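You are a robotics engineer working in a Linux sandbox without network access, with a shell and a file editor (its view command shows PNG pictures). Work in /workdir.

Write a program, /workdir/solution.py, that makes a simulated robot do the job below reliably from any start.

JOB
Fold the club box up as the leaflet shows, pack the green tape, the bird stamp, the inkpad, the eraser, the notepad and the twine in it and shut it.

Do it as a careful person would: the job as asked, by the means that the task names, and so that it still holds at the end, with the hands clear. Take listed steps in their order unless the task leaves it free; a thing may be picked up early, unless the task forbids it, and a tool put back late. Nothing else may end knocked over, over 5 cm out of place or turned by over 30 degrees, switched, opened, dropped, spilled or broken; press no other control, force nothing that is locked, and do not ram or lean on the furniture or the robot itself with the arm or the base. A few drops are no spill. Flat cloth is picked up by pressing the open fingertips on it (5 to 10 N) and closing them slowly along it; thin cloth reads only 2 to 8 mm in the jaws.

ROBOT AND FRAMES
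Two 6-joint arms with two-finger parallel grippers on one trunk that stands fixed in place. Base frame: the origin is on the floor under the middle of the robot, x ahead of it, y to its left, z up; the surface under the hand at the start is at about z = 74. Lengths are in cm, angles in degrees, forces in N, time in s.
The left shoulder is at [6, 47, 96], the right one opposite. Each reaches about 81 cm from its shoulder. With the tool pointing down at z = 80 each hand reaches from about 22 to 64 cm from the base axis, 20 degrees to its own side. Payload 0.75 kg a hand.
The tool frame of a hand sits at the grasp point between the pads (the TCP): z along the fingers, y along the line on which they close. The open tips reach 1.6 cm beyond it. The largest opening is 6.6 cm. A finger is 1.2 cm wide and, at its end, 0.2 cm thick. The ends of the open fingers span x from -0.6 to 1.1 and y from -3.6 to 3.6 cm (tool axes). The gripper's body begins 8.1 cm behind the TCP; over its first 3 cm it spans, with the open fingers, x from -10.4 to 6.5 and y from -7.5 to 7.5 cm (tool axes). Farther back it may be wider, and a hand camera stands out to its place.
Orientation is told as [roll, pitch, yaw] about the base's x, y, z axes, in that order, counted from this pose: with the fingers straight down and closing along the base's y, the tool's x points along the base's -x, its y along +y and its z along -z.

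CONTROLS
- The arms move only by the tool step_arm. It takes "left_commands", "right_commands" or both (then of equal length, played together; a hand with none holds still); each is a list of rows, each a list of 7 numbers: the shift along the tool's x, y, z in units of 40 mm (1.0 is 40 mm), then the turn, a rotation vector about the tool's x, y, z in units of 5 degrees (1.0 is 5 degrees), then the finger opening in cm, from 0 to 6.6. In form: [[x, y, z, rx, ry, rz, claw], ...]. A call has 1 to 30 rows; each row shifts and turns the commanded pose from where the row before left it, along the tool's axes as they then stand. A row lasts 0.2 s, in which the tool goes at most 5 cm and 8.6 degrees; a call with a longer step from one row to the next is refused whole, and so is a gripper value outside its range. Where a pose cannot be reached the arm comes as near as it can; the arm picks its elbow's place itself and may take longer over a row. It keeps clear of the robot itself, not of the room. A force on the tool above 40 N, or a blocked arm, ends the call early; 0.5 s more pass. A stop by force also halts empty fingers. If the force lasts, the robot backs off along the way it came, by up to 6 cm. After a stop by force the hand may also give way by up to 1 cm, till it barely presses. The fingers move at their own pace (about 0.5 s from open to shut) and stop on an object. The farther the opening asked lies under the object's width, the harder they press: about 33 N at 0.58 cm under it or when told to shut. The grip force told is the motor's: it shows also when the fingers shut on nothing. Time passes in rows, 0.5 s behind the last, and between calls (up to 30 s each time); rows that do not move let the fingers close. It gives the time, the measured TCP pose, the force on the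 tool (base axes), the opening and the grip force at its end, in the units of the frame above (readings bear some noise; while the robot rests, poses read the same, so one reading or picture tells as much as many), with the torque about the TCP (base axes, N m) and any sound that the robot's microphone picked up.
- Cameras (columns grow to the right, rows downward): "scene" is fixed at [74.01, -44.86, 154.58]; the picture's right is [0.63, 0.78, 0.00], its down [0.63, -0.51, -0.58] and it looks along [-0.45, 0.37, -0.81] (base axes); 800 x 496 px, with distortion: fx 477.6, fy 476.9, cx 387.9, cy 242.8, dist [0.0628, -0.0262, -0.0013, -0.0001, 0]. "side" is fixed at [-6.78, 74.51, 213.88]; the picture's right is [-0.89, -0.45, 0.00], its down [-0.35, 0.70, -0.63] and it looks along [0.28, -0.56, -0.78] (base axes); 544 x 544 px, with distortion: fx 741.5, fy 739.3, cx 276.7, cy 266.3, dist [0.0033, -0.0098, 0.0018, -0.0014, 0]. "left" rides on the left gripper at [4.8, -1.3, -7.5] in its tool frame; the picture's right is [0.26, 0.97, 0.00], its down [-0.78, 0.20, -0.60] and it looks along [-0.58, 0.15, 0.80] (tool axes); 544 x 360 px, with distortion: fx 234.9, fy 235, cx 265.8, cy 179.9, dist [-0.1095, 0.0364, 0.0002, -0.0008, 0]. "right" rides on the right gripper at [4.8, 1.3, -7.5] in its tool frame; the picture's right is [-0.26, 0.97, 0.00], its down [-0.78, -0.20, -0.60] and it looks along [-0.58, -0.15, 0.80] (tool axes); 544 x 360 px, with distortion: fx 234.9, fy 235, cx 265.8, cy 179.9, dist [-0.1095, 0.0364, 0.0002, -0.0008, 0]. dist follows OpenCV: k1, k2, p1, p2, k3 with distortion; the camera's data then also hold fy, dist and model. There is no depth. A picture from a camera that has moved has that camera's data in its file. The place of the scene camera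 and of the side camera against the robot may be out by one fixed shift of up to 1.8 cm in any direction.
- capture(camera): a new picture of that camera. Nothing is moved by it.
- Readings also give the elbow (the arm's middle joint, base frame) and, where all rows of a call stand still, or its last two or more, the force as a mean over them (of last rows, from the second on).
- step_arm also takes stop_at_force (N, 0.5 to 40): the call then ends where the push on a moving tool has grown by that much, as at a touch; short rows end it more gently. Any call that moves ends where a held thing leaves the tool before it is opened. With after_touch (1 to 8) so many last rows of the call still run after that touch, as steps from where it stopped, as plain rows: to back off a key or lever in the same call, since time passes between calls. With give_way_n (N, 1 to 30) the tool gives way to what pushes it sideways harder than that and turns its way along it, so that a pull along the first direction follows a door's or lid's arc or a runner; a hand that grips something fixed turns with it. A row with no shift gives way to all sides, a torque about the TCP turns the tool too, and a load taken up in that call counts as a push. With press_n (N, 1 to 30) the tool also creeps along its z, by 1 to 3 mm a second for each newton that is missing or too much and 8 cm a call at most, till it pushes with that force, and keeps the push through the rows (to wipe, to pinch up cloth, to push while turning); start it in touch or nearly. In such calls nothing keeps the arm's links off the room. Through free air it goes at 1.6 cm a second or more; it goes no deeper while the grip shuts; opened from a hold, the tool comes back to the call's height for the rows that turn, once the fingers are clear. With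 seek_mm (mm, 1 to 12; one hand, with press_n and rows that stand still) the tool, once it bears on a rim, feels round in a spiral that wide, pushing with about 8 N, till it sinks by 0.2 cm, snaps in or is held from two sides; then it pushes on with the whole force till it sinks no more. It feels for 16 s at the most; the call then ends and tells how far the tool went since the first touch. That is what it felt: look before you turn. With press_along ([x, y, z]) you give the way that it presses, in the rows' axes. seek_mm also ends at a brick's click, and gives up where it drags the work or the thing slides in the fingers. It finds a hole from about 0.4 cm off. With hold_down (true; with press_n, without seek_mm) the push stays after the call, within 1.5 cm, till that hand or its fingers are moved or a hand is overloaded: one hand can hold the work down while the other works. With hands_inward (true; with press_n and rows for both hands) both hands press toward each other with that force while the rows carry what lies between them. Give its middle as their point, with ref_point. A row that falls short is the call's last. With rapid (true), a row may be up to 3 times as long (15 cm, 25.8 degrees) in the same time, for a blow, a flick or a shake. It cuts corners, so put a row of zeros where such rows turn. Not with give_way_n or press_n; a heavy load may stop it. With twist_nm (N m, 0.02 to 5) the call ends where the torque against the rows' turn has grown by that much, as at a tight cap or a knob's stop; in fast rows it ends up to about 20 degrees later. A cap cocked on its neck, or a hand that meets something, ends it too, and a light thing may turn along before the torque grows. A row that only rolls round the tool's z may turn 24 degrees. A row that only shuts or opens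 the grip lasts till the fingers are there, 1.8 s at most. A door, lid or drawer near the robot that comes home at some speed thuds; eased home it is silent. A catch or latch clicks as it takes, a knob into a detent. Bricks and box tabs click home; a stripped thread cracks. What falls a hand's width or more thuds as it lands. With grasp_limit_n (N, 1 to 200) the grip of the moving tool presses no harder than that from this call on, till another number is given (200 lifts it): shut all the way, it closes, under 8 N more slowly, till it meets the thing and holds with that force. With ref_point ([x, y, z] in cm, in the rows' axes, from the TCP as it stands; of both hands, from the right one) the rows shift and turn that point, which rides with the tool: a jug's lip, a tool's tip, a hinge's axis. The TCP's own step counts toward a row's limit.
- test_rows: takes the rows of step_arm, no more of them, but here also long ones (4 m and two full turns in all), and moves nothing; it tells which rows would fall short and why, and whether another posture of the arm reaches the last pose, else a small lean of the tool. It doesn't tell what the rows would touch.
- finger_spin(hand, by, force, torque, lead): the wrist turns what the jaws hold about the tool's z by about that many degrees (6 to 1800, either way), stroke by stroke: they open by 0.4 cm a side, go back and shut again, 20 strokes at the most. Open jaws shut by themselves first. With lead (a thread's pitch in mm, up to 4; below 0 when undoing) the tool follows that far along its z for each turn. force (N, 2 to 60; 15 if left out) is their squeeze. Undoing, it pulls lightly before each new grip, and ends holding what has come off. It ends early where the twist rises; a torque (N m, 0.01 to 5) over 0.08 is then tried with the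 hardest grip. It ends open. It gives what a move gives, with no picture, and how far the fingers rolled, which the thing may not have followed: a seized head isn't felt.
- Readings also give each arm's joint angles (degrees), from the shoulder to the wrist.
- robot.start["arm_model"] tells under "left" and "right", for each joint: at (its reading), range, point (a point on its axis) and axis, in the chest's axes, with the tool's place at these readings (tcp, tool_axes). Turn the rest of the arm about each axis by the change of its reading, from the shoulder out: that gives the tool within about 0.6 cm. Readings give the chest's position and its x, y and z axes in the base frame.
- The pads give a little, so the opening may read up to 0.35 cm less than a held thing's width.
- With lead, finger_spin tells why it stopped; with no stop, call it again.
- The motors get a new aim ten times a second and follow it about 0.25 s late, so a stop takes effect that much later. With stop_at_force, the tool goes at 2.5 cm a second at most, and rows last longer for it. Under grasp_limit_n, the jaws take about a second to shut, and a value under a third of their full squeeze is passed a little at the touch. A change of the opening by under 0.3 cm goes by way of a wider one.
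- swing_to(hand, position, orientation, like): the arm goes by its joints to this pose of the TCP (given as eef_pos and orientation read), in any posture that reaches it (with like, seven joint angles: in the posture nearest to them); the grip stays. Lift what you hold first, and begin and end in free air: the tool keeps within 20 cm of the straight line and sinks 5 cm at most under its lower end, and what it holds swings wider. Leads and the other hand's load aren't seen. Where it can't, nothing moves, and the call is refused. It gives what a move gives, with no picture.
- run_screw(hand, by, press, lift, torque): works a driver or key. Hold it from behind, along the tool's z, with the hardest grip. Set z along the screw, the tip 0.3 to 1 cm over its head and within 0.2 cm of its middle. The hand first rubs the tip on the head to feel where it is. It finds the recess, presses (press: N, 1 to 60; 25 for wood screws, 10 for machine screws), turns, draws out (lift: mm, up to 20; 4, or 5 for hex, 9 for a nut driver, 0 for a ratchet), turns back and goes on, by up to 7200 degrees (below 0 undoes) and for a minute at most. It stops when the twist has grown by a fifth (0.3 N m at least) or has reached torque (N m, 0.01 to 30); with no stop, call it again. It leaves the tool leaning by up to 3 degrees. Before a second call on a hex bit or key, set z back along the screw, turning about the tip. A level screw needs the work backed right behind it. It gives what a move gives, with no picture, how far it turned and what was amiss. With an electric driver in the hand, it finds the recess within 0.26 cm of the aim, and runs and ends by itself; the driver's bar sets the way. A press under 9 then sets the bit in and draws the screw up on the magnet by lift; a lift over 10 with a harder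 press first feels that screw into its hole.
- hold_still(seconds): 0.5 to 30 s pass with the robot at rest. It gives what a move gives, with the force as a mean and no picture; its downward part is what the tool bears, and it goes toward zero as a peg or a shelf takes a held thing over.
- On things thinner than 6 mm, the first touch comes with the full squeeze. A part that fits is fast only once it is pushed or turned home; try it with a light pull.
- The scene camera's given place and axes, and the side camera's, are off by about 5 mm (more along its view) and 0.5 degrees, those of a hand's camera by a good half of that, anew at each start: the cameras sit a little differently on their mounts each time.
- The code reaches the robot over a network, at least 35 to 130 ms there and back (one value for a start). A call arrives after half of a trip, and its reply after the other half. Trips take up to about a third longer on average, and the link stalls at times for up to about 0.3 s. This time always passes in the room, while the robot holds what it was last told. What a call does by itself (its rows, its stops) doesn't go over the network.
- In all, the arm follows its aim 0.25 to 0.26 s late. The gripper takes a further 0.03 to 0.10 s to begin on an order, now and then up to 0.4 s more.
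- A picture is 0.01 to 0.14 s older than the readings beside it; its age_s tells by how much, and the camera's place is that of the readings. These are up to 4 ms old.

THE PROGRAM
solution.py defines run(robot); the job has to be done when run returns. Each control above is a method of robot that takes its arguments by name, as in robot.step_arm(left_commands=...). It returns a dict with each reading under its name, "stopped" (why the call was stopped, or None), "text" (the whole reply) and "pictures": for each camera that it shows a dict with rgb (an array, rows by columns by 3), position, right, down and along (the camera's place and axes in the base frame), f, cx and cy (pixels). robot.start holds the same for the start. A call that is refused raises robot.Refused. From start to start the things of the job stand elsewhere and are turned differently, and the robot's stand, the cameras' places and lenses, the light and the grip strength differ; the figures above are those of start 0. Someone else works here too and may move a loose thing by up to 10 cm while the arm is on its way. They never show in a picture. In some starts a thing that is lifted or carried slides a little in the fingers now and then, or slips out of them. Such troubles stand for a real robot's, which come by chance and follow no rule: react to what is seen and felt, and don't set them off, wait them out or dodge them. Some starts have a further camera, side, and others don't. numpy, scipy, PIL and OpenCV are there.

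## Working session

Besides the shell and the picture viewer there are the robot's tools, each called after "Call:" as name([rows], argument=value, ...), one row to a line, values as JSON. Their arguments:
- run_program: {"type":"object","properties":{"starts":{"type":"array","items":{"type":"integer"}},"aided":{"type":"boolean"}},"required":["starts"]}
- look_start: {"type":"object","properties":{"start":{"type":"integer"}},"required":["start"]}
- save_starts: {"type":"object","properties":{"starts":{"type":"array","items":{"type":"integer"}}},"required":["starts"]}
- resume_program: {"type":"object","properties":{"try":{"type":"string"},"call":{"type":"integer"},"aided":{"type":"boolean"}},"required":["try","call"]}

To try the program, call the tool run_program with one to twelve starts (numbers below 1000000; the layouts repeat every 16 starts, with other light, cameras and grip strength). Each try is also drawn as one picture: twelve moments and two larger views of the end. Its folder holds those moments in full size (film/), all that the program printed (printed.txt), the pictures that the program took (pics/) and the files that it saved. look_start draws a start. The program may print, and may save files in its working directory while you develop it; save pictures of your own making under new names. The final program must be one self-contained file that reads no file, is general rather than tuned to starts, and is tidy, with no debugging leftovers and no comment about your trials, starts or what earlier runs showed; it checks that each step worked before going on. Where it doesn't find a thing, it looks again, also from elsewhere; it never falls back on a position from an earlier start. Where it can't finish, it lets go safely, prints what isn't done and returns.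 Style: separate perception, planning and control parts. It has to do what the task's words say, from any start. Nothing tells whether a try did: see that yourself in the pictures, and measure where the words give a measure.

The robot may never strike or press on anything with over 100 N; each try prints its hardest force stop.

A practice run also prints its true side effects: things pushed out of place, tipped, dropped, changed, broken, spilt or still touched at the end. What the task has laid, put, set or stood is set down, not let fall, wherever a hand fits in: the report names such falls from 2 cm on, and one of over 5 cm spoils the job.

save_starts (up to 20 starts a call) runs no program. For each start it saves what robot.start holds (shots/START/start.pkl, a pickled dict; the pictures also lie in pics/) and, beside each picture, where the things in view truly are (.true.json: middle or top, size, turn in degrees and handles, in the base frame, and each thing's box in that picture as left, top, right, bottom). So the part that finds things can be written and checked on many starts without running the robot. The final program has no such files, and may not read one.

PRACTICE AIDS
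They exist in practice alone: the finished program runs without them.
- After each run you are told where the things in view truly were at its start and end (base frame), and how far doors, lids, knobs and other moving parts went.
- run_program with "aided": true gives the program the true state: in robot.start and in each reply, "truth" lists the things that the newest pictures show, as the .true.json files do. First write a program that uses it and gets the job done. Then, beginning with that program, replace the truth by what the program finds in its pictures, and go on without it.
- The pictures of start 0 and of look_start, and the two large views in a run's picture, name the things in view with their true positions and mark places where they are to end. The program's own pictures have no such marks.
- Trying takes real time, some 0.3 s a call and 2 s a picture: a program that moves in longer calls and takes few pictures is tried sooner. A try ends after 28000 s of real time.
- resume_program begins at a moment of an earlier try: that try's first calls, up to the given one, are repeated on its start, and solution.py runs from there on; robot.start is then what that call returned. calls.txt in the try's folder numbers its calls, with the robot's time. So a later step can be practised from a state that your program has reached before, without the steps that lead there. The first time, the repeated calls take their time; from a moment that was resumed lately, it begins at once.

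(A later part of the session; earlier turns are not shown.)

```bash
cd /workdir && cat lib/kin.py lib/vision.py
```

```text
from geo import *


class Kinematics:
    """Forward and inverse kinematics of one arm, from the robot's own arm model."""
    MOVING = [0, 1, 3, 4, 5, 6]

    def __init__(self, model, chest):
        keep = self.MOVING
        self.at = np.array(model["at"])[keep]
        self.limits = np.array(model["range"])[keep]
        self.points = np.array(model["point"])[keep] + chest
        self.axes = np.array([unit(vec(*model["axis"][i])) for i in keep])
        u, _, vt = np.linalg.svd(np.array(model["tool_axes"]).T)
        self.tool = pose(np.array(model["tcp"]) + chest, u @ vt)
        self.shoulder = self.points[1]

    def forward(self, q):
        """The tool's pose, and the point and axis of each joint."""
        T, points, axes = np.eye(4), [], []
        for point, axis, angle in zip(self.points, self.axes, q - self.at):
            points.append(apply(T, point))
            axes.append(T[:3, :3] @ axis)
            T = T @ about(point, axis, angle)
        return T @ self.tool, np.array(points), np.array(axes)

    def jacobian(self, q):
        """Shift (cm) and turn (degrees) of the tool per degree of each joint."""
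        T, points, axes = self.forward(q)
        return T, np.vstack([np.radians(np.cross(axes, T[:3, 3] - points)).T, axes.T])

    def solve(self, target, q):
        """Joint angles for a pose, starting from q; None if it is out of reach."""
        q = np.array(q, float)
        weight = vec(1, 1, 1, 0.3, 0.3, 0.3)
        for _ in range(40):
            T, J = self.jacobian(q)
            error = weight * np.r_[target[:3, 3] - T[:3, 3], to_rotvec(target[:3, :3] @ T[:3, :3].T)]
            if np.linalg.norm(error) < 0.01:
                return q
            J = weight[:, None] * J
            step = J.T @ np.linalg.solve(J @ J.T + 1e-4 * np.eye(6), error)
            q = np.clip(q + step * min(1.0, 20.0 / np.abs(step).max()), *self.limits.T)
        return None
from scipy.ndimage import gaussian_filter1d, map_coordinates
from scipy.optimize import least_squares
from card import *

# ---------------------------------------------------------------------------------------------
# Perception: pictures
# ---------------------------------------------------------------------------------------------
TABLE = 74.0
TIP = pose((0.6, 0.0, 1.6))       # the middle of the fingertips in the robot's tool frame


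def ramp(values, low, high):
    return np.clip((values - low) / (high - low), 0, 1)


class Grid:
    """Square cells over a part of the table; rows run along x and columns along y."""

    def __init__(self, low, high, cell):
        self.low, self.cell = vec(*low), cell
        self.xy = np.stack(np.meshgrid(*(np.arange(a, b, cell) for a, b in zip(low, high)), indexing="ij"), -1)
        self.shape = self.xy.shape[:2]

    def index(self, points):
        cells = np.round((np.asarray(points)[..., :2] - self.low) / self.cell).astype(int)
        return tuple(np.moveaxis(np.clip(cells, 0, np.array(self.shape) - 1), -1, 0))

    def best(self, score):
        """The place and the value of the highest cell."""
        cell = np.unravel_index(np.argmax(score), self.shape)
        return self.xy[cell], float(score[cell])


TABLE_GRID = Grid((4, -72), (90, 62), 0.5)


class Picture:
    """One camera picture with its lens, its stated pose and its colour measures."""

    def __init__(self, camera, data):
        self.camera = camera
        self.rgb = np.asarray(data["rgb"])
        self.height, self.width = self.rgb.shape[:2]
        self.f = vec(data["f"], data.get("fy", data["f"]))
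        self.centre = vec(data["cx"], data["cy"])
        self.dist = np.array(data.get("dist", np.zeros(5)), float)
        u, _, vt = np.linalg.svd(np.stack([data["right"], data["down"], data["along"]], 1))
        self.stated = pose(data["position"], u @ vt)
        self._measure_colours()

    def _measure_colours(self):
        """Colours against the table's wood. pink is above zero on card, also where it is overexposed."""
        smooth = cv2.GaussianBlur(self.rgb.astype(np.float32), (0, 0), 0.6)
        red, green, blue = np.moveaxis(np.log(smooth + 6), 2, 0)
        warm, cool = red - green, blue - green
        wood = (red > np.log(70)) & (cool < -0.22) & (warm > 0.03) & (warm < 0.45) & (smooth[..., 0] < 245)
        wood_warm, wood_cool = (np.median(warm[wood]), np.median(cool[wood])) if wood.mean() > 0.01 else (0.2, -0.5)
        self.warm, self.cool = warm - wood_warm, cool - wood_cool
        self.glare = ramp(smooth[..., 0], 236, 252)
        glaring = 0.7 * (cool - (wood_cool + 0.27) - ramp(smooth[..., 1], 236, 254) * (-0.05 - wood_cool - 0.27))
        self.pink = (1 - self.glare) * (self.warm + 0.45 * self.cool - 0.125) + self.glare * glaring
        self.light = (red + green + blue) / 3
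        self.lit = (red > np.percentile(red, 90) + np.log(0.33)).astype(np.float32)

    def project(self, camera_pose, points):
        """Pixels of world points; NaN for those behind the camera or far outside its view."""
        local = apply(inverse(camera_pose), points)
        depth = np.where(local[..., 2] > 0.3, local[..., 2], np.nan)
        x, y = local[..., 0] / depth, local[..., 1] / depth
        r2 = x * x + y * y
        r2 = np.where(r2 < 1.6 * ((self.width ** 2 + self.height ** 2) / 4 / self.f[0] ** 2), r2, np.nan)
        k1, k2, p1, p2, k3 = self.dist
        k = 1 + r2 * (k1 + r2 * (k2 + r2 * k3))
        bent = np.stack([x * k + 2 * p1 * x * y + p2 * (r2 + 2 * x * x),
                         y * k + p1 * (r2 + 2 * y * y) + 2 * p2 * x * y], -1)
        return bent * self.f + self.centre

    def from_above(self, camera_pose, image, grid, height, fill=0.0):
        """An image of this picture, laid out on the level plane at a height above the table."""
        pixels = self.project(camera_pose, np.dstack([grid.xy, np.full(grid.shape, TABLE + height)]))
        return cv2.remap(image.astype(np.float32), np.nan_to_num(pixels, nan=-9.0).astype(np.float32), None,
                         cv2.INTER_LINEAR, borderValue=(fill,) * 3)

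    def holds(self, pixels, margin=3):
        return ((pixels[..., 0] >= margin) & (pixels[..., 0] < self.width - margin)
                & (pixels[..., 1] >= margin) & (pixels[..., 1] < self.height - margin))

    @staticmethod
    def sample(image, pixels):
        pixels = np.nan_to_num(pixels, nan=-1.0)
        return map_coordinates(image, [pixels[..., 1], pixels[..., 0]], order=1, mode="nearest")

    def normals(self, camera_pose, points, along, outward):
        """Pixels of edge points and the unit normals of the edges in the picture."""
        pixels = self.project(camera_pose, points)
        t = self.project(camera_pose, points + 0.02 * along) - pixels
        n = np.stack([t[:, 1], -t[:, 0]], 1)
        n /= np.linalg.norm(n, axis=1)[:, None] + 1e-12
        side = ((self.project(camera_pose, points + 0.02 * outward) - pixels) * n).sum(1)
        return pixels, n * np.where(side < 0, -1, 1)[:, None]


def finger_edges(opening):
    """Points, directions and outward sides of the fingertips' edges, in the tip frame."""
    rows = []
    for s in (1, -1):
        y = s * opening / 2
        rows += [((x, y, 0), X, (0, -s, 1)) for x in np.linspace(-0.28, 0.29, 5)]
        far, near = vec(-0.356, s * 0.097, -1), vec(0.203, s * 0.426, -1)
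        for t in np.linspace(0.3, 3, 8):
            rows.append((vec(-0.47, y, 0) + t * far, far, (-1, -0.5 * s, 0)))
            rows.append((vec(0.48, y + s * 0.32, 0) + t * near, near, (1, 0.2 * s, 0)))
    return [np.array(column, float) for column in zip(*rows)]


def mount_shift(picture, mount, opening):
    """How far a hand's camera sits from its stated place, from where it sees its own fingers."""
    points, along, outward = finger_edges(opening)
    shift = np.zeros(3)
    for reach in (16, 8, 4, 3):
        pixels, n = picture.normals(pose(shift) @ mount, points, along, outward)
        s = np.arange(-reach - 2, reach + 2.01, 0.25)
        profile = np.exp(picture.sample(picture.light, pixels[:, None] + s[:, None] * n[:, None]))
        slope = 4 * gaussian_filter1d(profile, 2, order=1, axis=1)
        found = pixels + s[slope.argmax(1)][:, None] * n
        good = slope.max(1) > 6

        def misfit(x):
            return np.r_[((picture.project(pose(x) @ mount, points) - found) * n).sum(1) * good, x / 0.6]
        shift = least_squares(misfit, shift, loss="cauchy", f_scale=reach / 6).x
    return shift, float(np.mean(good & (np.abs(misfit(shift)[:len(good)]) < 1)))


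def first_hits(frames, origin, points):
    """The nearest panel on each ray from origin through a point, and its distance in ray lengths."""
    best, nearest = np.full(len(points), -1), np.full(len(points), np.inf)
    for index, name in enumerate(NAMES):
        back = inverse(frames[name])
        o = apply(back, origin)
        d = apply(back, points) - o
        t = (CARD / 2 - o[2]) / np.where(np.abs(d[:, 2]) > 1e-9, d[:, 2], 1e-9)
        spot = o[:2] + t[:, None] * d[:, :2]
        outline = OUTLINES[name]
        near = np.flatnonzero((t > 0) & (t < nearest) & (spot >= outline[:, :2].min(0)).all(1)
                              & (spot <= outline[:, :2].max(0)).all(1))
        hit = near[inside(outline, spot[near])]
        if index == 0:
            for slot in SLOTS:
                hit = hit[~inside(np.array(slot), spot[hit])]
        best[hit], nearest[hit] = index, t[hit]
    return best, nearest


class Edges:
    """The edges of the box that a camera sees, as sample points with their picture normals."""

    def __init__(self, picture, camera_pose, frames, subset=None):
        index = np.arange(len(EDGE_PANEL)) if subset is None else subset
        panel, beyond = EDGE_PANEL[index], EDGE_BEYOND[index]
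        T = np.array([frames[name] for name in NAMES])
        points = np.einsum("nij,nj->ni", T[panel, :3, :3], EDGE_POINT[index]) + T[panel, :3, 3]
        outward = np.einsum("nij,nj->ni", T[panel, :3, :3], EDGE_NORMAL[index])
        face = T[panel, :3, 2]
        along = np.cross(outward, face)
        origin = camera_pose[:3, 3]
        distance = np.linalg.norm(points - origin, axis=1)
        ray = (points - origin) / distance[:, None]
        facing = -(ray * face).sum(1)
        across = np.cross(along, ray)
        across *= (np.sign((across * outward).sum(1)) / (np.linalg.norm(across, axis=1) + 1e-9))[:, None]
        probe = across * np.maximum(2.0 * distance / picture.f[0], 0.1)[:, None]
        hits, depths = first_hits(frames, origin, np.vstack([points - probe, points + probe]))
        inner, outer = np.split(hits, 2)
        behind = (np.split(depths, 2)[1] - 1) * distance
        fold = np.abs((face * T[outer, :3, 2]).sum(1)) < 0.95
        self.silhouette = outer < 0
        seen = (inner == panel) & (np.abs(facing) > 0.08) & (
            self.silhouette | ((outer == beyond) & fold) | ((outer != beyond) & (behind > 0.4)))
        points = points + face * (np.sign(facing) * CARD / 2)[:, None]
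        points += outward * np.where((beyond >= 0) & (outer != beyond), CARD / 2, 0.0)[:, None]
        pixels, normals = picture.normals(camera_pose, points, along, across)
        seen &= picture.holds(pixels) & np.isfinite(normals).all(1)
        self.index, self.panel, self.points = index[seen], panel[seen], points[seen]
        self.pixels, self.normals, self.silhouette = pixels[seen], normals[seen], self.silhouette[seen]
        self.gradient = np.stack([((picture.project(camera_pose, self.points + 0.01 * axis) - self.pixels)
                                   * self.normals).sum(1) / 0.01 for axis in np.eye(3)], 1)
        self.gradient = np.nan_to_num(self.gradient)

    def strengths(self, picture, offsets):
        """How much each place along each normal looks like that edge, and whether it can be seen."""
        s = np.r_[offsets[0] - 0.5 * np.arange(8, 0, -1), offsets, offsets[-1] + 0.5 * np.arange(1, 9)]
        places = self.pixels[:, None] + s[:, None] * self.normals[:, None]
        pink, light, lit = (picture.sample(image, places) for image in (picture.pink, picture.light, picture.lit))
        clear = (lit > 0.5) & picture.holds(places, 1)
        inner, middle, outer = np.s_[:, 3:-13], np.s_[:, 8:-8], np.s_[:, 13:-3]
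        card_inside, card_outside = pink[inner] > 0, pink[outer] > 0
        colour_step = -2 * gaussian_filter1d(pink, 1.5, order=1, axis=1)[middle] / 0.035
        light_step = np.abs(2 * gaussian_filter1d(light, 1.5, order=1, axis=1))[middle] / 0.02
        strength = np.where(self.silhouette[:, None], colour_step * (card_inside & ~card_outside),
                            light_step * (card_inside & card_outside))
        visible = clear[inner] & clear[outer]
        return strength * visible, visible
```

```bash
cd /workdir && cat lib/world.py lib/motion.py
```

```text
from vision import *
from kin import *

HANDS = ("left", "right")


class World:
    """What is known of the box, its creases and the errors of arms and cameras, with covariance."""
    BOX, ANGLES = slice(0, 6), slice(6, 20)
    ERRORS = {"left": slice(20, 38), "right": slice(38, 56), "scene": slice(56, 62), "side": slice(62, 68)}
    ARM_SPREAD = [1.0, 1.0, 1.0, 3.0, 2.0, 3.5] + [0.25] * 3 + [0.3] * 3 + [0.06] * 3 + [0.35] * 3
    CAMERA_SPREAD = [1.1] * 3 + [0.5] * 3
    lying = "floor"
    PICTURE_SPREAD = vec(0.04, 0.04, 0.04, 0.12, 0.12, 0.12)

    def __init__(self, start):
        chest = vec(*start["chest position"])
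        self.kinematics = {h: Kinematics(start["arm_model"][h], chest) for h in HANDS}
        self.x = np.zeros(68)
        self.x[2] = TABLE
        spread = [2, 2, 0.01, 0.03, 0.03, 5] + [0.05] * len(HINGES) + 2 * self.ARM_SPREAD + 2 * self.CAMERA_SPREAD
        self.P = np.diag(np.square(spread, dtype=float))
        self.mount, self.shift = {}, {}

    def set_mount(self, hand, picture, reading):
        self.mount[hand] = inverse(tool_pose(reading, hand) @ TIP) @ picture.stated
        self.shift[hand], quality = mount_shift(picture, self.mount[hand], reading[hand + "_gripper_width"])
        return quality

    @property
    def box(self):
        return self.box_pose(self.x)

    @staticmethod
    def box_pose(x):
        return pose(x[:3], turn(Z, x[5]) @ turn(Y, x[4]) @ turn(X, x[3]))

    @property
    def angles(self):
        return dict(zip(HINGES, self.x[self.ANGLES]))

    def frames(self, x=None):
        x = self.x if x is None else x
        return self.frames_at(self.box_pose(x), dict(zip(HINGES, x[self.ANGLES])))

    def frames_at(self, box, angles):
        """The panels' frames; box is the pose of the panel that lies on the table."""
        return panel_frames(box @ inverse(panel_frames(np.eye(4), angles)[self.lying]), angles)

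    def expect(self, name, angle, spread):
        """Forget a crease's angle and expect another."""
        i = 6 + HINGES.index(name)
        self.x[i] = angle
        self.P[i, :] = self.P[:, i] = 0
        self.P[i, i] = spread ** 2

    def put(self, box):
        """Note that the box has been moved to a pose."""
        self.x[:3] = box[:3, 3]
        self.x[3:6] = Rot.from_matrix(box[:3, :3]).as_euler("xyz", degrees=True)

    def loosen(self, shift=0.0, yaw=0.0, angles=None):
        """Allow for the box and its creases having moved."""
        for i, spread in ((0, shift), (1, shift), (5, yaw)):
            self.P[i, i] += spread ** 2
        for name, spread in (angles or {}).items():
            self.P[(6 + HINGES.index(name),) * 2] += spread ** 2

    def _corrections(self, hand, x):
        e = x[self.ERRORS[hand]]
        middle = vec(35, 0, TABLE)
        R = from_rotvec(e[9:12])
        return e[:6], pose(e[6:9] + middle - R @ middle, R), TIP @ pose(e[12:15], from_rotvec(e[15:18]))

    def tip(self, hand, q, x=None):
        """The true pose of the fingertips at these joint readings."""
        offsets, before, after = self._corrections(hand, self.x if x is None else x)
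        return before @ self.kinematics[hand].forward(q + offsets)[0] @ after

    def joints_for(self, hand, tip, q):
        """The joint readings at which the fingertips truly have this pose; None if out of reach."""
        offsets, before, after = self._corrections(hand, self.x)
        solved = self.kinematics[hand].solve(inverse(before) @ tip @ inverse(after), q + offsets)
        return None if solved is None else solved - offsets

    def attach(self, picture, q=None):
        """Note the arm's posture in a hand camera's picture."""
        if picture.camera in HANDS:
            stated_tool = picture.stated @ inverse(TIP @ self.mount[picture.camera])
            solved = self.kinematics[picture.camera].solve(stated_tool, q)
            picture.q = q if solved is None else solved

    def camera_pose(self, picture, x=None):
        x = self.x if x is None else x
        name = picture.camera
        if name in HANDS:
            return self.tip(name, picture.q, x) @ pose(self.shift[name]) @ self.mount[name]
        e = x[self.ERRORS[name]]
        return pose(picture.stated[:3, 3] + e[:3], from_rotvec(e[3:]) @ picture.stated[:3, :3])

    def search_box(self, pictures):
        """The likeliest places (x, y, yaw) of the box in its present shape, by where the pictures are pink."""
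        frames = self.frames_at(np.eye(4), self.angles)
        points = np.vstack([apply(frames[name], SURFACES[name]) for name in NAMES])
        levels = np.round(points[:, 2] / 1.5).astype(int)
        margin, grid = 60, TABLE_GRID
        evidence = [(p, p.lit * np.where(p.pink > 0, 1 - 0.6 * p.glare, -1)) for p in pictures]
        views = {level: np.pad(sum(p.from_above(self.camera_pose(p), image, grid, 1.5 * level) for p, image in evidence), margin)
                 for level in set(levels)}
        places = []
        for yaw in range(0, 360, 4):
            cells = np.round(points @ turn(Z, yaw).T / grid.cell).astype(int) + margin
            score = sum(views[level][i:i + grid.shape[0], j:j + grid.shape[1]] for (i, j, _), level in zip(cells, levels))
            (x, y), value = grid.best(score)
            places.append((value, x, y, wrap(yaw)))
        places.sort(reverse=True)
        rival = next(place for place in places if abs(wrap(place[3] - places[0][3])) > 60)
        return [places[0][1:], rival[1:]]

    def find_box(self, pictures):
        """Look for the box all over the table. Returns the share of its edges that is then found."""
        x, P, fits = self.x.copy(), self.P.copy(), []
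        for place in self.search_box(pictures):
            self.x, self.P = x.copy(), P.copy()
            self.x[[0, 1, 5]] = place
            self.loosen(2.0, 5.0)
            prior = self.x.copy(), self.P.copy()
            fits.append((self.update(pictures), *prior))
        _, self.x, self.P = max(fits, key=lambda fit: fit[0])
        return self.fit(pictures)

    def fit(self, pictures):
        """Update the state from those pictures in which the box's edges are matched. Returns their share."""
        prior, pictures = (self.x.copy(), self.P.copy()), list(pictures)
        while pictures:
            share = self.update(pictures)
            shares = [(edges.found.sum() + 6) / ((edges.visible | edges.found).sum() + 6) for edges in self.edges]
            if min(shares) > 0.5:
                return share
            self.x, self.P = prior[0].copy(), prior[1].copy()
            del pictures[int(np.argmin(shares))]
        return 0.0

    @staticmethod
    def _twists(function, x, indices):
        """Spatial velocity of a pose per unit of each of these state entries."""
        back, twists = inverse(function(x)), []
        for i in indices:
            moved = x.copy()
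            moved[i] += 1e-3
            D = (function(moved) @ back - np.eye(4)) / 1e-3
            twists.append([*D[:3, 3], D[2, 1], D[0, 2], D[1, 0]])
        return np.array(twists)

    def _linearise(self, picture, x, own):
        """The seen edges of a picture, and how they shift with the state and the picture's own error."""
        def camera(state, error=own):
            return self.camera_pose(picture, state) @ pose(error[:3], from_rotvec(error[3:]))
        frames = self.frames(x)
        edges = Edges(picture, camera(x), frames)
        wrench = np.hstack([edges.gradient, np.cross(edges.points, edges.gradient)])
        J = np.zeros((len(wrench), len(x)))
        J[:, :6] = wrench @ self._twists(self.box_pose, x, range(6)).T
        for i, name in enumerate(HINGES):
            parent, point, axis, _ = PANELS[name]
            w = np.radians(frames[parent][:3, :3] @ axis)
            twist = np.r_[np.cross(apply(frames[parent], vec(*point, CARD / 2)), w), w]
            J[:, 6 + i] = (wrench @ twist) * (np.isin(edges.panel, CARRIED[name]) - float(name == self.lying))
        errors = self.ERRORS[picture.camera]
        J[:, errors] = -wrench @ self._twists(camera, x, range(errors.start, errors.stop)).T
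        return edges, J, -wrench @ self._twists(lambda error: camera(x, error), own, range(6)).T

    def update(self, pictures, start=None):
        """Fit the state to the box's edges in these pictures. Returns the share of edges found."""
        size, count = len(self.x), len(pictures)
        prior = np.r_[self.x, np.zeros(6 * count)]
        covariance = np.zeros((len(prior),) * 2)
        covariance[:size, :size] = self.P
        covariance[size:, size:] = np.diag(np.tile(self.PICTURE_SPREAD ** 2, count))
        information = np.linalg.inv(covariance)
        state = prior.copy()
        if start is not None:
            state[:size] = start
        for limit in (40, 28, 20, 14, 9, 6, 4, 3, 2.5, 2.5):
            rows, misses, scales, report = [], [], [], []
            for k, picture in enumerate(pictures):
                own = slice(size + 6 * k, size + 6 * k + 6)
                edges, J_state, J_own = self._linearise(picture, state[:size], state[own])
                J = np.zeros((len(J_state), len(state)))
                J[:, :size], J[:, own] = J_state, J_own
                reach = np.clip(2.5 * np.sqrt(((J @ covariance) * J).sum(1)), 2.5, limit)
                offsets = np.arange(-limit, limit + 0.01, 0.5)
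                strength, visible = edges.strengths(picture, offsets)
                score = np.minimum(strength, 2 + 0.2 * strength) * np.exp(-0.7 * (offsets / reach[:, None]) ** 2)
                score[:, 1:-1] *= (strength[:, 1:-1] >= strength[:, :-2]) & (strength[:, 1:-1] >= strength[:, 2:])
                score *= (np.abs(offsets) <= reach[:, None]) & (strength > 1)
                best = score[:, 1:-1].argmax(1) + 1
                row = np.arange(len(best))
                a, b, c = (strength[row, best + d] for d in (-1, 0, 1))
                miss = offsets[best] + 0.25 * np.clip((a - c) / (a - 2 * b + c - 1e-9), -1, 1)
                found = score[row, best] > 0
                weight = np.where(edges.silhouette, 1.0, 0.6)[found] / 1.3
                rows.append(J[found] * weight[:, None])
                misses.append(miss[found] * weight)
                scales.append(np.maximum(0.7, reach[found] / 4) * weight)
                edges.visible, edges.found = visible[:, len(offsets) // 2], found & (np.abs(miss) < 1.5)
                edges.picture = picture
                report.append(edges)
            J, miss, scale = np.vstack(rows), np.concatenate(misses), np.concatenate(scales)
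            step = np.zeros(len(state))
            for _ in range(6):
                weight = 1 / (1 + ((miss - J @ step) / scale) ** 2) / np.maximum(1, scale)
                H = information + J.T @ (J * weight[:, None])
                step = np.linalg.solve(H, J.T @ (weight * miss) + information @ (prior - state))
            state += step
        self.x, self.P = state[:size], np.linalg.inv(H)[:size, :size]
        self.P = (self.P + self.P.T) / 2
        self.edges = report
        return sum(e.found.sum() for e in report) / max(1, sum((e.visible | e.found).sum() for e in report))
import re
from world import *

# ---------------------------------------------------------------------------------------------
# Control
# ---------------------------------------------------------------------------------------------
OPEN, SHUT = 6.6, 0.0


class Trouble(Exception):
    """A step could not be done as planned."""


class Arm:
    """One arm's command, and how far each of its soft joints trails that command."""
    FRICTION = vec(0.18, 1.15, 0.55, 0.15, 0.35, 0.3)
    SAG = vec(-0.03, -0.5, 0.05, 0.3, -0.2, -0.1)
    STIFFNESS = vec(270, 530, 480, 140, 160, 30)      # N cm per degree
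    push = load = None

    def __init__(self, hand, kinematics, reading):
        self.hand, self.kinematics = hand, kinematics
        self.grip = reading[hand + "_gripper_width"]
        self.lag = np.stack([self.SAG, self.FRICTION], 1)
        self.lag_covariance = np.array([np.diag([0.3, 0.25 * f]) ** 2 for f in self.FRICTION])
        self.read(reading)
        self.aim = self.q.copy()
        self.sense = np.zeros(6)
        self.command = self.q + self.SAG * [0, 0.6, 0, 0, 0, 0]

    def read(self, reading):
        rough = np.array(reading[self.hand + "_joint angles"])[Kinematics.MOVING]
        exact = self.kinematics.solve(tool_pose(reading, self.hand), rough)
        self.q = rough if exact is None or np.abs(exact - rough).max() > 0.6 else exact
        self.width = reading[self.hand + "_gripper_width"]
        self.force = vec(*reading[self.hand + "_force"])

    def learn(self, before, settled):
        """Update the joints' sag and friction from a move through free air."""
        travel = np.abs(self.q - before)
        for i in range(6):
            self.lag_covariance[i, 0, 0] += (0.004 * travel.sum() * (0.2, 1, 1, 1.5, 1.5, 1)[i]) ** 2 + 0.01 ** 2
            if settled[i]:
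                h, P = vec(1, self.sense[i]), self.lag_covariance[i]
                gain = P @ h / (h @ P @ h + 0.04 ** 2)
                self.lag[i] += gain * (self.command[i] - self.q[i] - h @ self.lag[i])
                self.lag_covariance[i] = P - np.outer(gain, h @ P)
        self.lag[:, 1] = np.clip(self.lag[:, 1], 0.4 * self.FRICTION, 1.8 * self.FRICTION)

    def commands(self, aims):
        """Joint commands that make the soft joints follow these aims, and the run since each reversal."""
        commands, sense, run = [], self.sense.copy(), np.zeros(6)
        last = self.aim + (0 if self.load is None else self.load)
        for aim in aims:
            self.load = np.zeros(6)
            if self.push is not None:
                self.load = np.degrees(self.kinematics.jacobian(aim)[1][:3]).T @ self.push / self.STIFFNESS
            aim = aim + self.load
            step = aim - last
            new = np.where(np.abs(step) > 0.015, np.sign(step), sense)
            if not commands and np.abs((new - sense) * self.lag[:, 1]).max() > 0.2:
                commands.append(last + self.lag[:, 0] + 0.85 * new * self.lag[:, 1])
            run = np.where(new == sense, run, 0) + np.abs(step)
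            sense, last = new, aim
            commands.append(aim + self.lag[:, 0] + sense * self.lag[:, 1])
        return commands, sense, run


class Mover:
    """Moves the fingertips along true poses, through step_arm."""
    ROW_SHIFT, ROW_TURN = 4.9, 8.4
    carrying = False
    POSTURE = {"left": (50, 25, 100, 0, 60, 0), "right": (30, 25, 100, 0, 60, 0)}

    def __init__(self, robot, world, reading):
        self.robot, self.world, self.reading = robot, world, reading
        self.arms = {h: Arm(h, world.kinematics[h], reading) for h in HANDS}

    def tip(self, hand):
        return self.world.tip(hand, self.arms[hand].q)

    def aimed(self, hand):
        return self.world.tip(hand, self.arms[hand].aim)

    def joint_path(self, hand, poses):
        q, path = self.arms[hand].aim, []
        for target in poses:
            q = self.world.joints_for(hand, target, q)
            if q is None:
                raise Trouble(f"the {hand} hand cannot reach {np.round(target[:3, 3], 1)}")
            path.append(q)
        return path

    def line(self, hand, targets, speed=15.0, spin=38.0):
        """Poses along straight lines through the targets, one for each row (speed in cm/s, spin in deg/s)."""
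        poses, last = [], self.aimed(hand)
        for target in targets:
            distance, angle = gap(last, target)
            count = max(1, int(np.ceil(max(distance / speed, angle / spin) / 0.2 - 1e-6)))
            poses += [blend(last, target, (i + 1) / count) for i in range(count)]
            last = target
        return poses

    def follow(self, paths, grips=None, free=False, **options):
        """Play joint paths, given for one hand or both, together."""
        grips = grips or {}
        plans = {}
        for hand, path in paths.items():
            arm = self.arms[hand]
            commands, sense, run = arm.commands(path)
            plans[hand] = (commands, sense, run, arm.q.copy())
        length = max(len(plan[0]) for plan in plans.values())
        tracks = {h: [self.arms[h].command] + plan[0] + [plan[0][-1]] * (length - len(plan[0])) for h, plan in plans.items()}
        openings = {}
        for hand in paths:
            given = list(np.atleast_1d(grips.get(hand, self.arms[hand].grip)))
            lead = len(plans[hand][0]) - len(paths[hand]) if len(given) > 1 else 0
            openings[hand] = (given[:1] * lead + given + given[-1:] * length)[:length]
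        self._play(tracks, openings, options)
        for hand, (commands, sense, run, before) in plans.items():
            arm = self.arms[hand]
            arm.command, arm.aim, arm.sense, arm.grip = commands[-1], paths[hand][-1], sense, openings[hand][-1]
            if free:
                arm.learn(before, (run > 0.1) & (np.abs(arm.q - before) > 0.08))
                arm.aim = arm.q.copy()

    def _rows(self, tracks, openings):
        """The rows for step_arm, and for each the step of the tracks that it belongs to."""
        poses = {h: [self.arms[h].kinematics.forward(q)[0] for q in track] for h, track in tracks.items()}
        rows, owners = {h: [] for h in tracks}, []
        for i in range(len(next(iter(openings.values())))):
            gaps = np.array([gap(p[i], p[i + 1]) for p in poses.values()])
            parts = max(1, int(np.ceil((gaps / [self.ROW_SHIFT, self.ROW_TURN]).max())))
            owners += [i] * parts
            for hand, p in poses.items():
                for k in range(parts):
                    step = inverse(blend(p[i], p[i + 1], k / parts)) @ blend(p[i], p[i + 1], (k + 1) / parts)
                    rows[hand].append([*map(float, step[:3, 3] / 4), *map(float, to_rotvec(step[:3, :3]) / 5),
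                                       float(np.clip(openings[hand][i], SHUT, OPEN))])
        return rows, owners

    def _play(self, tracks, openings, options, retries=3):
        """Send the rows. Card that merely slips from between open jaws does not end the move."""
        rows, owners = self._rows(tracks, openings)
        for first in range(0, len(owners), 30):
            reply = self.robot.step_arm(**{h + "_commands": r[first:first + 30] for h, r in rows.items()}, **options)
            self._take(reply)
            why = reply["stopped"] or next((key for key in reply if "out of reach" in key), None)
            if not why:
                continue
            for hand in tracks:
                arm = self.arms[hand]
                arm.command, arm.aim, arm.sense, arm.load = arm.q.copy(), arm.q.copy(), np.zeros(6), None
            row = re.search(r"row (\d+)", why)
            if "left the tool" not in why or not retries or self.carrying:
                raise Trouble(why)
            step = owners[min(len(owners) - 1, first + (int(row.group(1)) - 1 if row else 0))]
            return self._play({h: [self.arms[h].q] + track[step + 1:] for h, track in tracks.items()},
                              {h: o[step:] for h, o in openings.items()}, options, retries - 1)

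    def move(self, hand, targets, grip=None, speed=15.0, spin=38.0, free=False, **options):
        targets = [targets] if np.ndim(targets) == 2 else targets
        path = self.joint_path(hand, self.line(hand, targets, speed, spin))
        self.follow({hand: path}, None if grip is None else {hand: grip}, free, **options)

    def swing(self, targets, grip=None):
        """Move one hand or both through free air, along straight lines in joint space."""
        paths = {}
        for hand, target in targets.items():
            start = self.arms[hand].aim
            end = self.world.joints_for(hand, target, vec(*self.POSTURE[hand]))
            if end is None:
                raise Trouble(f"the {hand} hand cannot reach {np.round(target[:3, 3], 1)}")
            distance, angle = gap(self.aimed(hand), target)
            count = int(max(distance / 3.5, angle / 7.5, np.abs(end - start).max() / 12)) + 2
            paths[hand] = list(np.linspace(start, end, count)[1:])
        self.follow(paths, None if grip is None else dict.fromkeys(paths, grip), True)

    def place(self, hand, targets, grip=None, speed=15.0, within=0.1):
        """Move through free air and correct till the fingertips are there."""
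        self.move(hand, targets, grip, speed, free=True)
        target = targets if np.ndim(targets) == 2 else targets[-1]
        for _ in range(2):
            if gap(self.tip(hand), target)[0] > within:
                self.move(hand, target, free=True)

    def insist(self, hand, target, grip=None, within=0.15, force=22.0, speed=3.0):
        """Move against card, and aim beyond the pose by what the soft joints fall short."""
        beyond = target.copy()
        for _ in range(4):
            self.move(hand, beyond, grip, speed)
            short = target[:3, 3] - self.tip(hand)[:3, 3]
            if np.linalg.norm(short) < within or np.linalg.norm(self.arms[hand].force) > force:
                break
            beyond[:3, 3] += short * min(1.0, 0.5 / np.linalg.norm(short))

    def press(self, hand, force, **options):
        """Push with this force from now on, through the give of the joints."""
        self.arms[hand].push = force
        self.follow({hand: [self.arms[hand].aim]}, **options)

    def wait(self, seconds):
        self._take(self.robot.hold_still(seconds=seconds))

    def _take(self, reading):
        self.reading = reading
        for arm in self.arms.values():
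            arm.read(reading)

    def set_grip(self, hand, opening, **options):
        self.follow({hand: [self.arms[hand].aim] * 2}, {hand: opening}, **options)

    def picture(self, camera):
        picture = Picture(camera, self.robot.capture(camera=camera)["pictures"][camera])
        self.world.attach(picture, self.arms[camera].q if camera in HANDS else None)
        return picture
```

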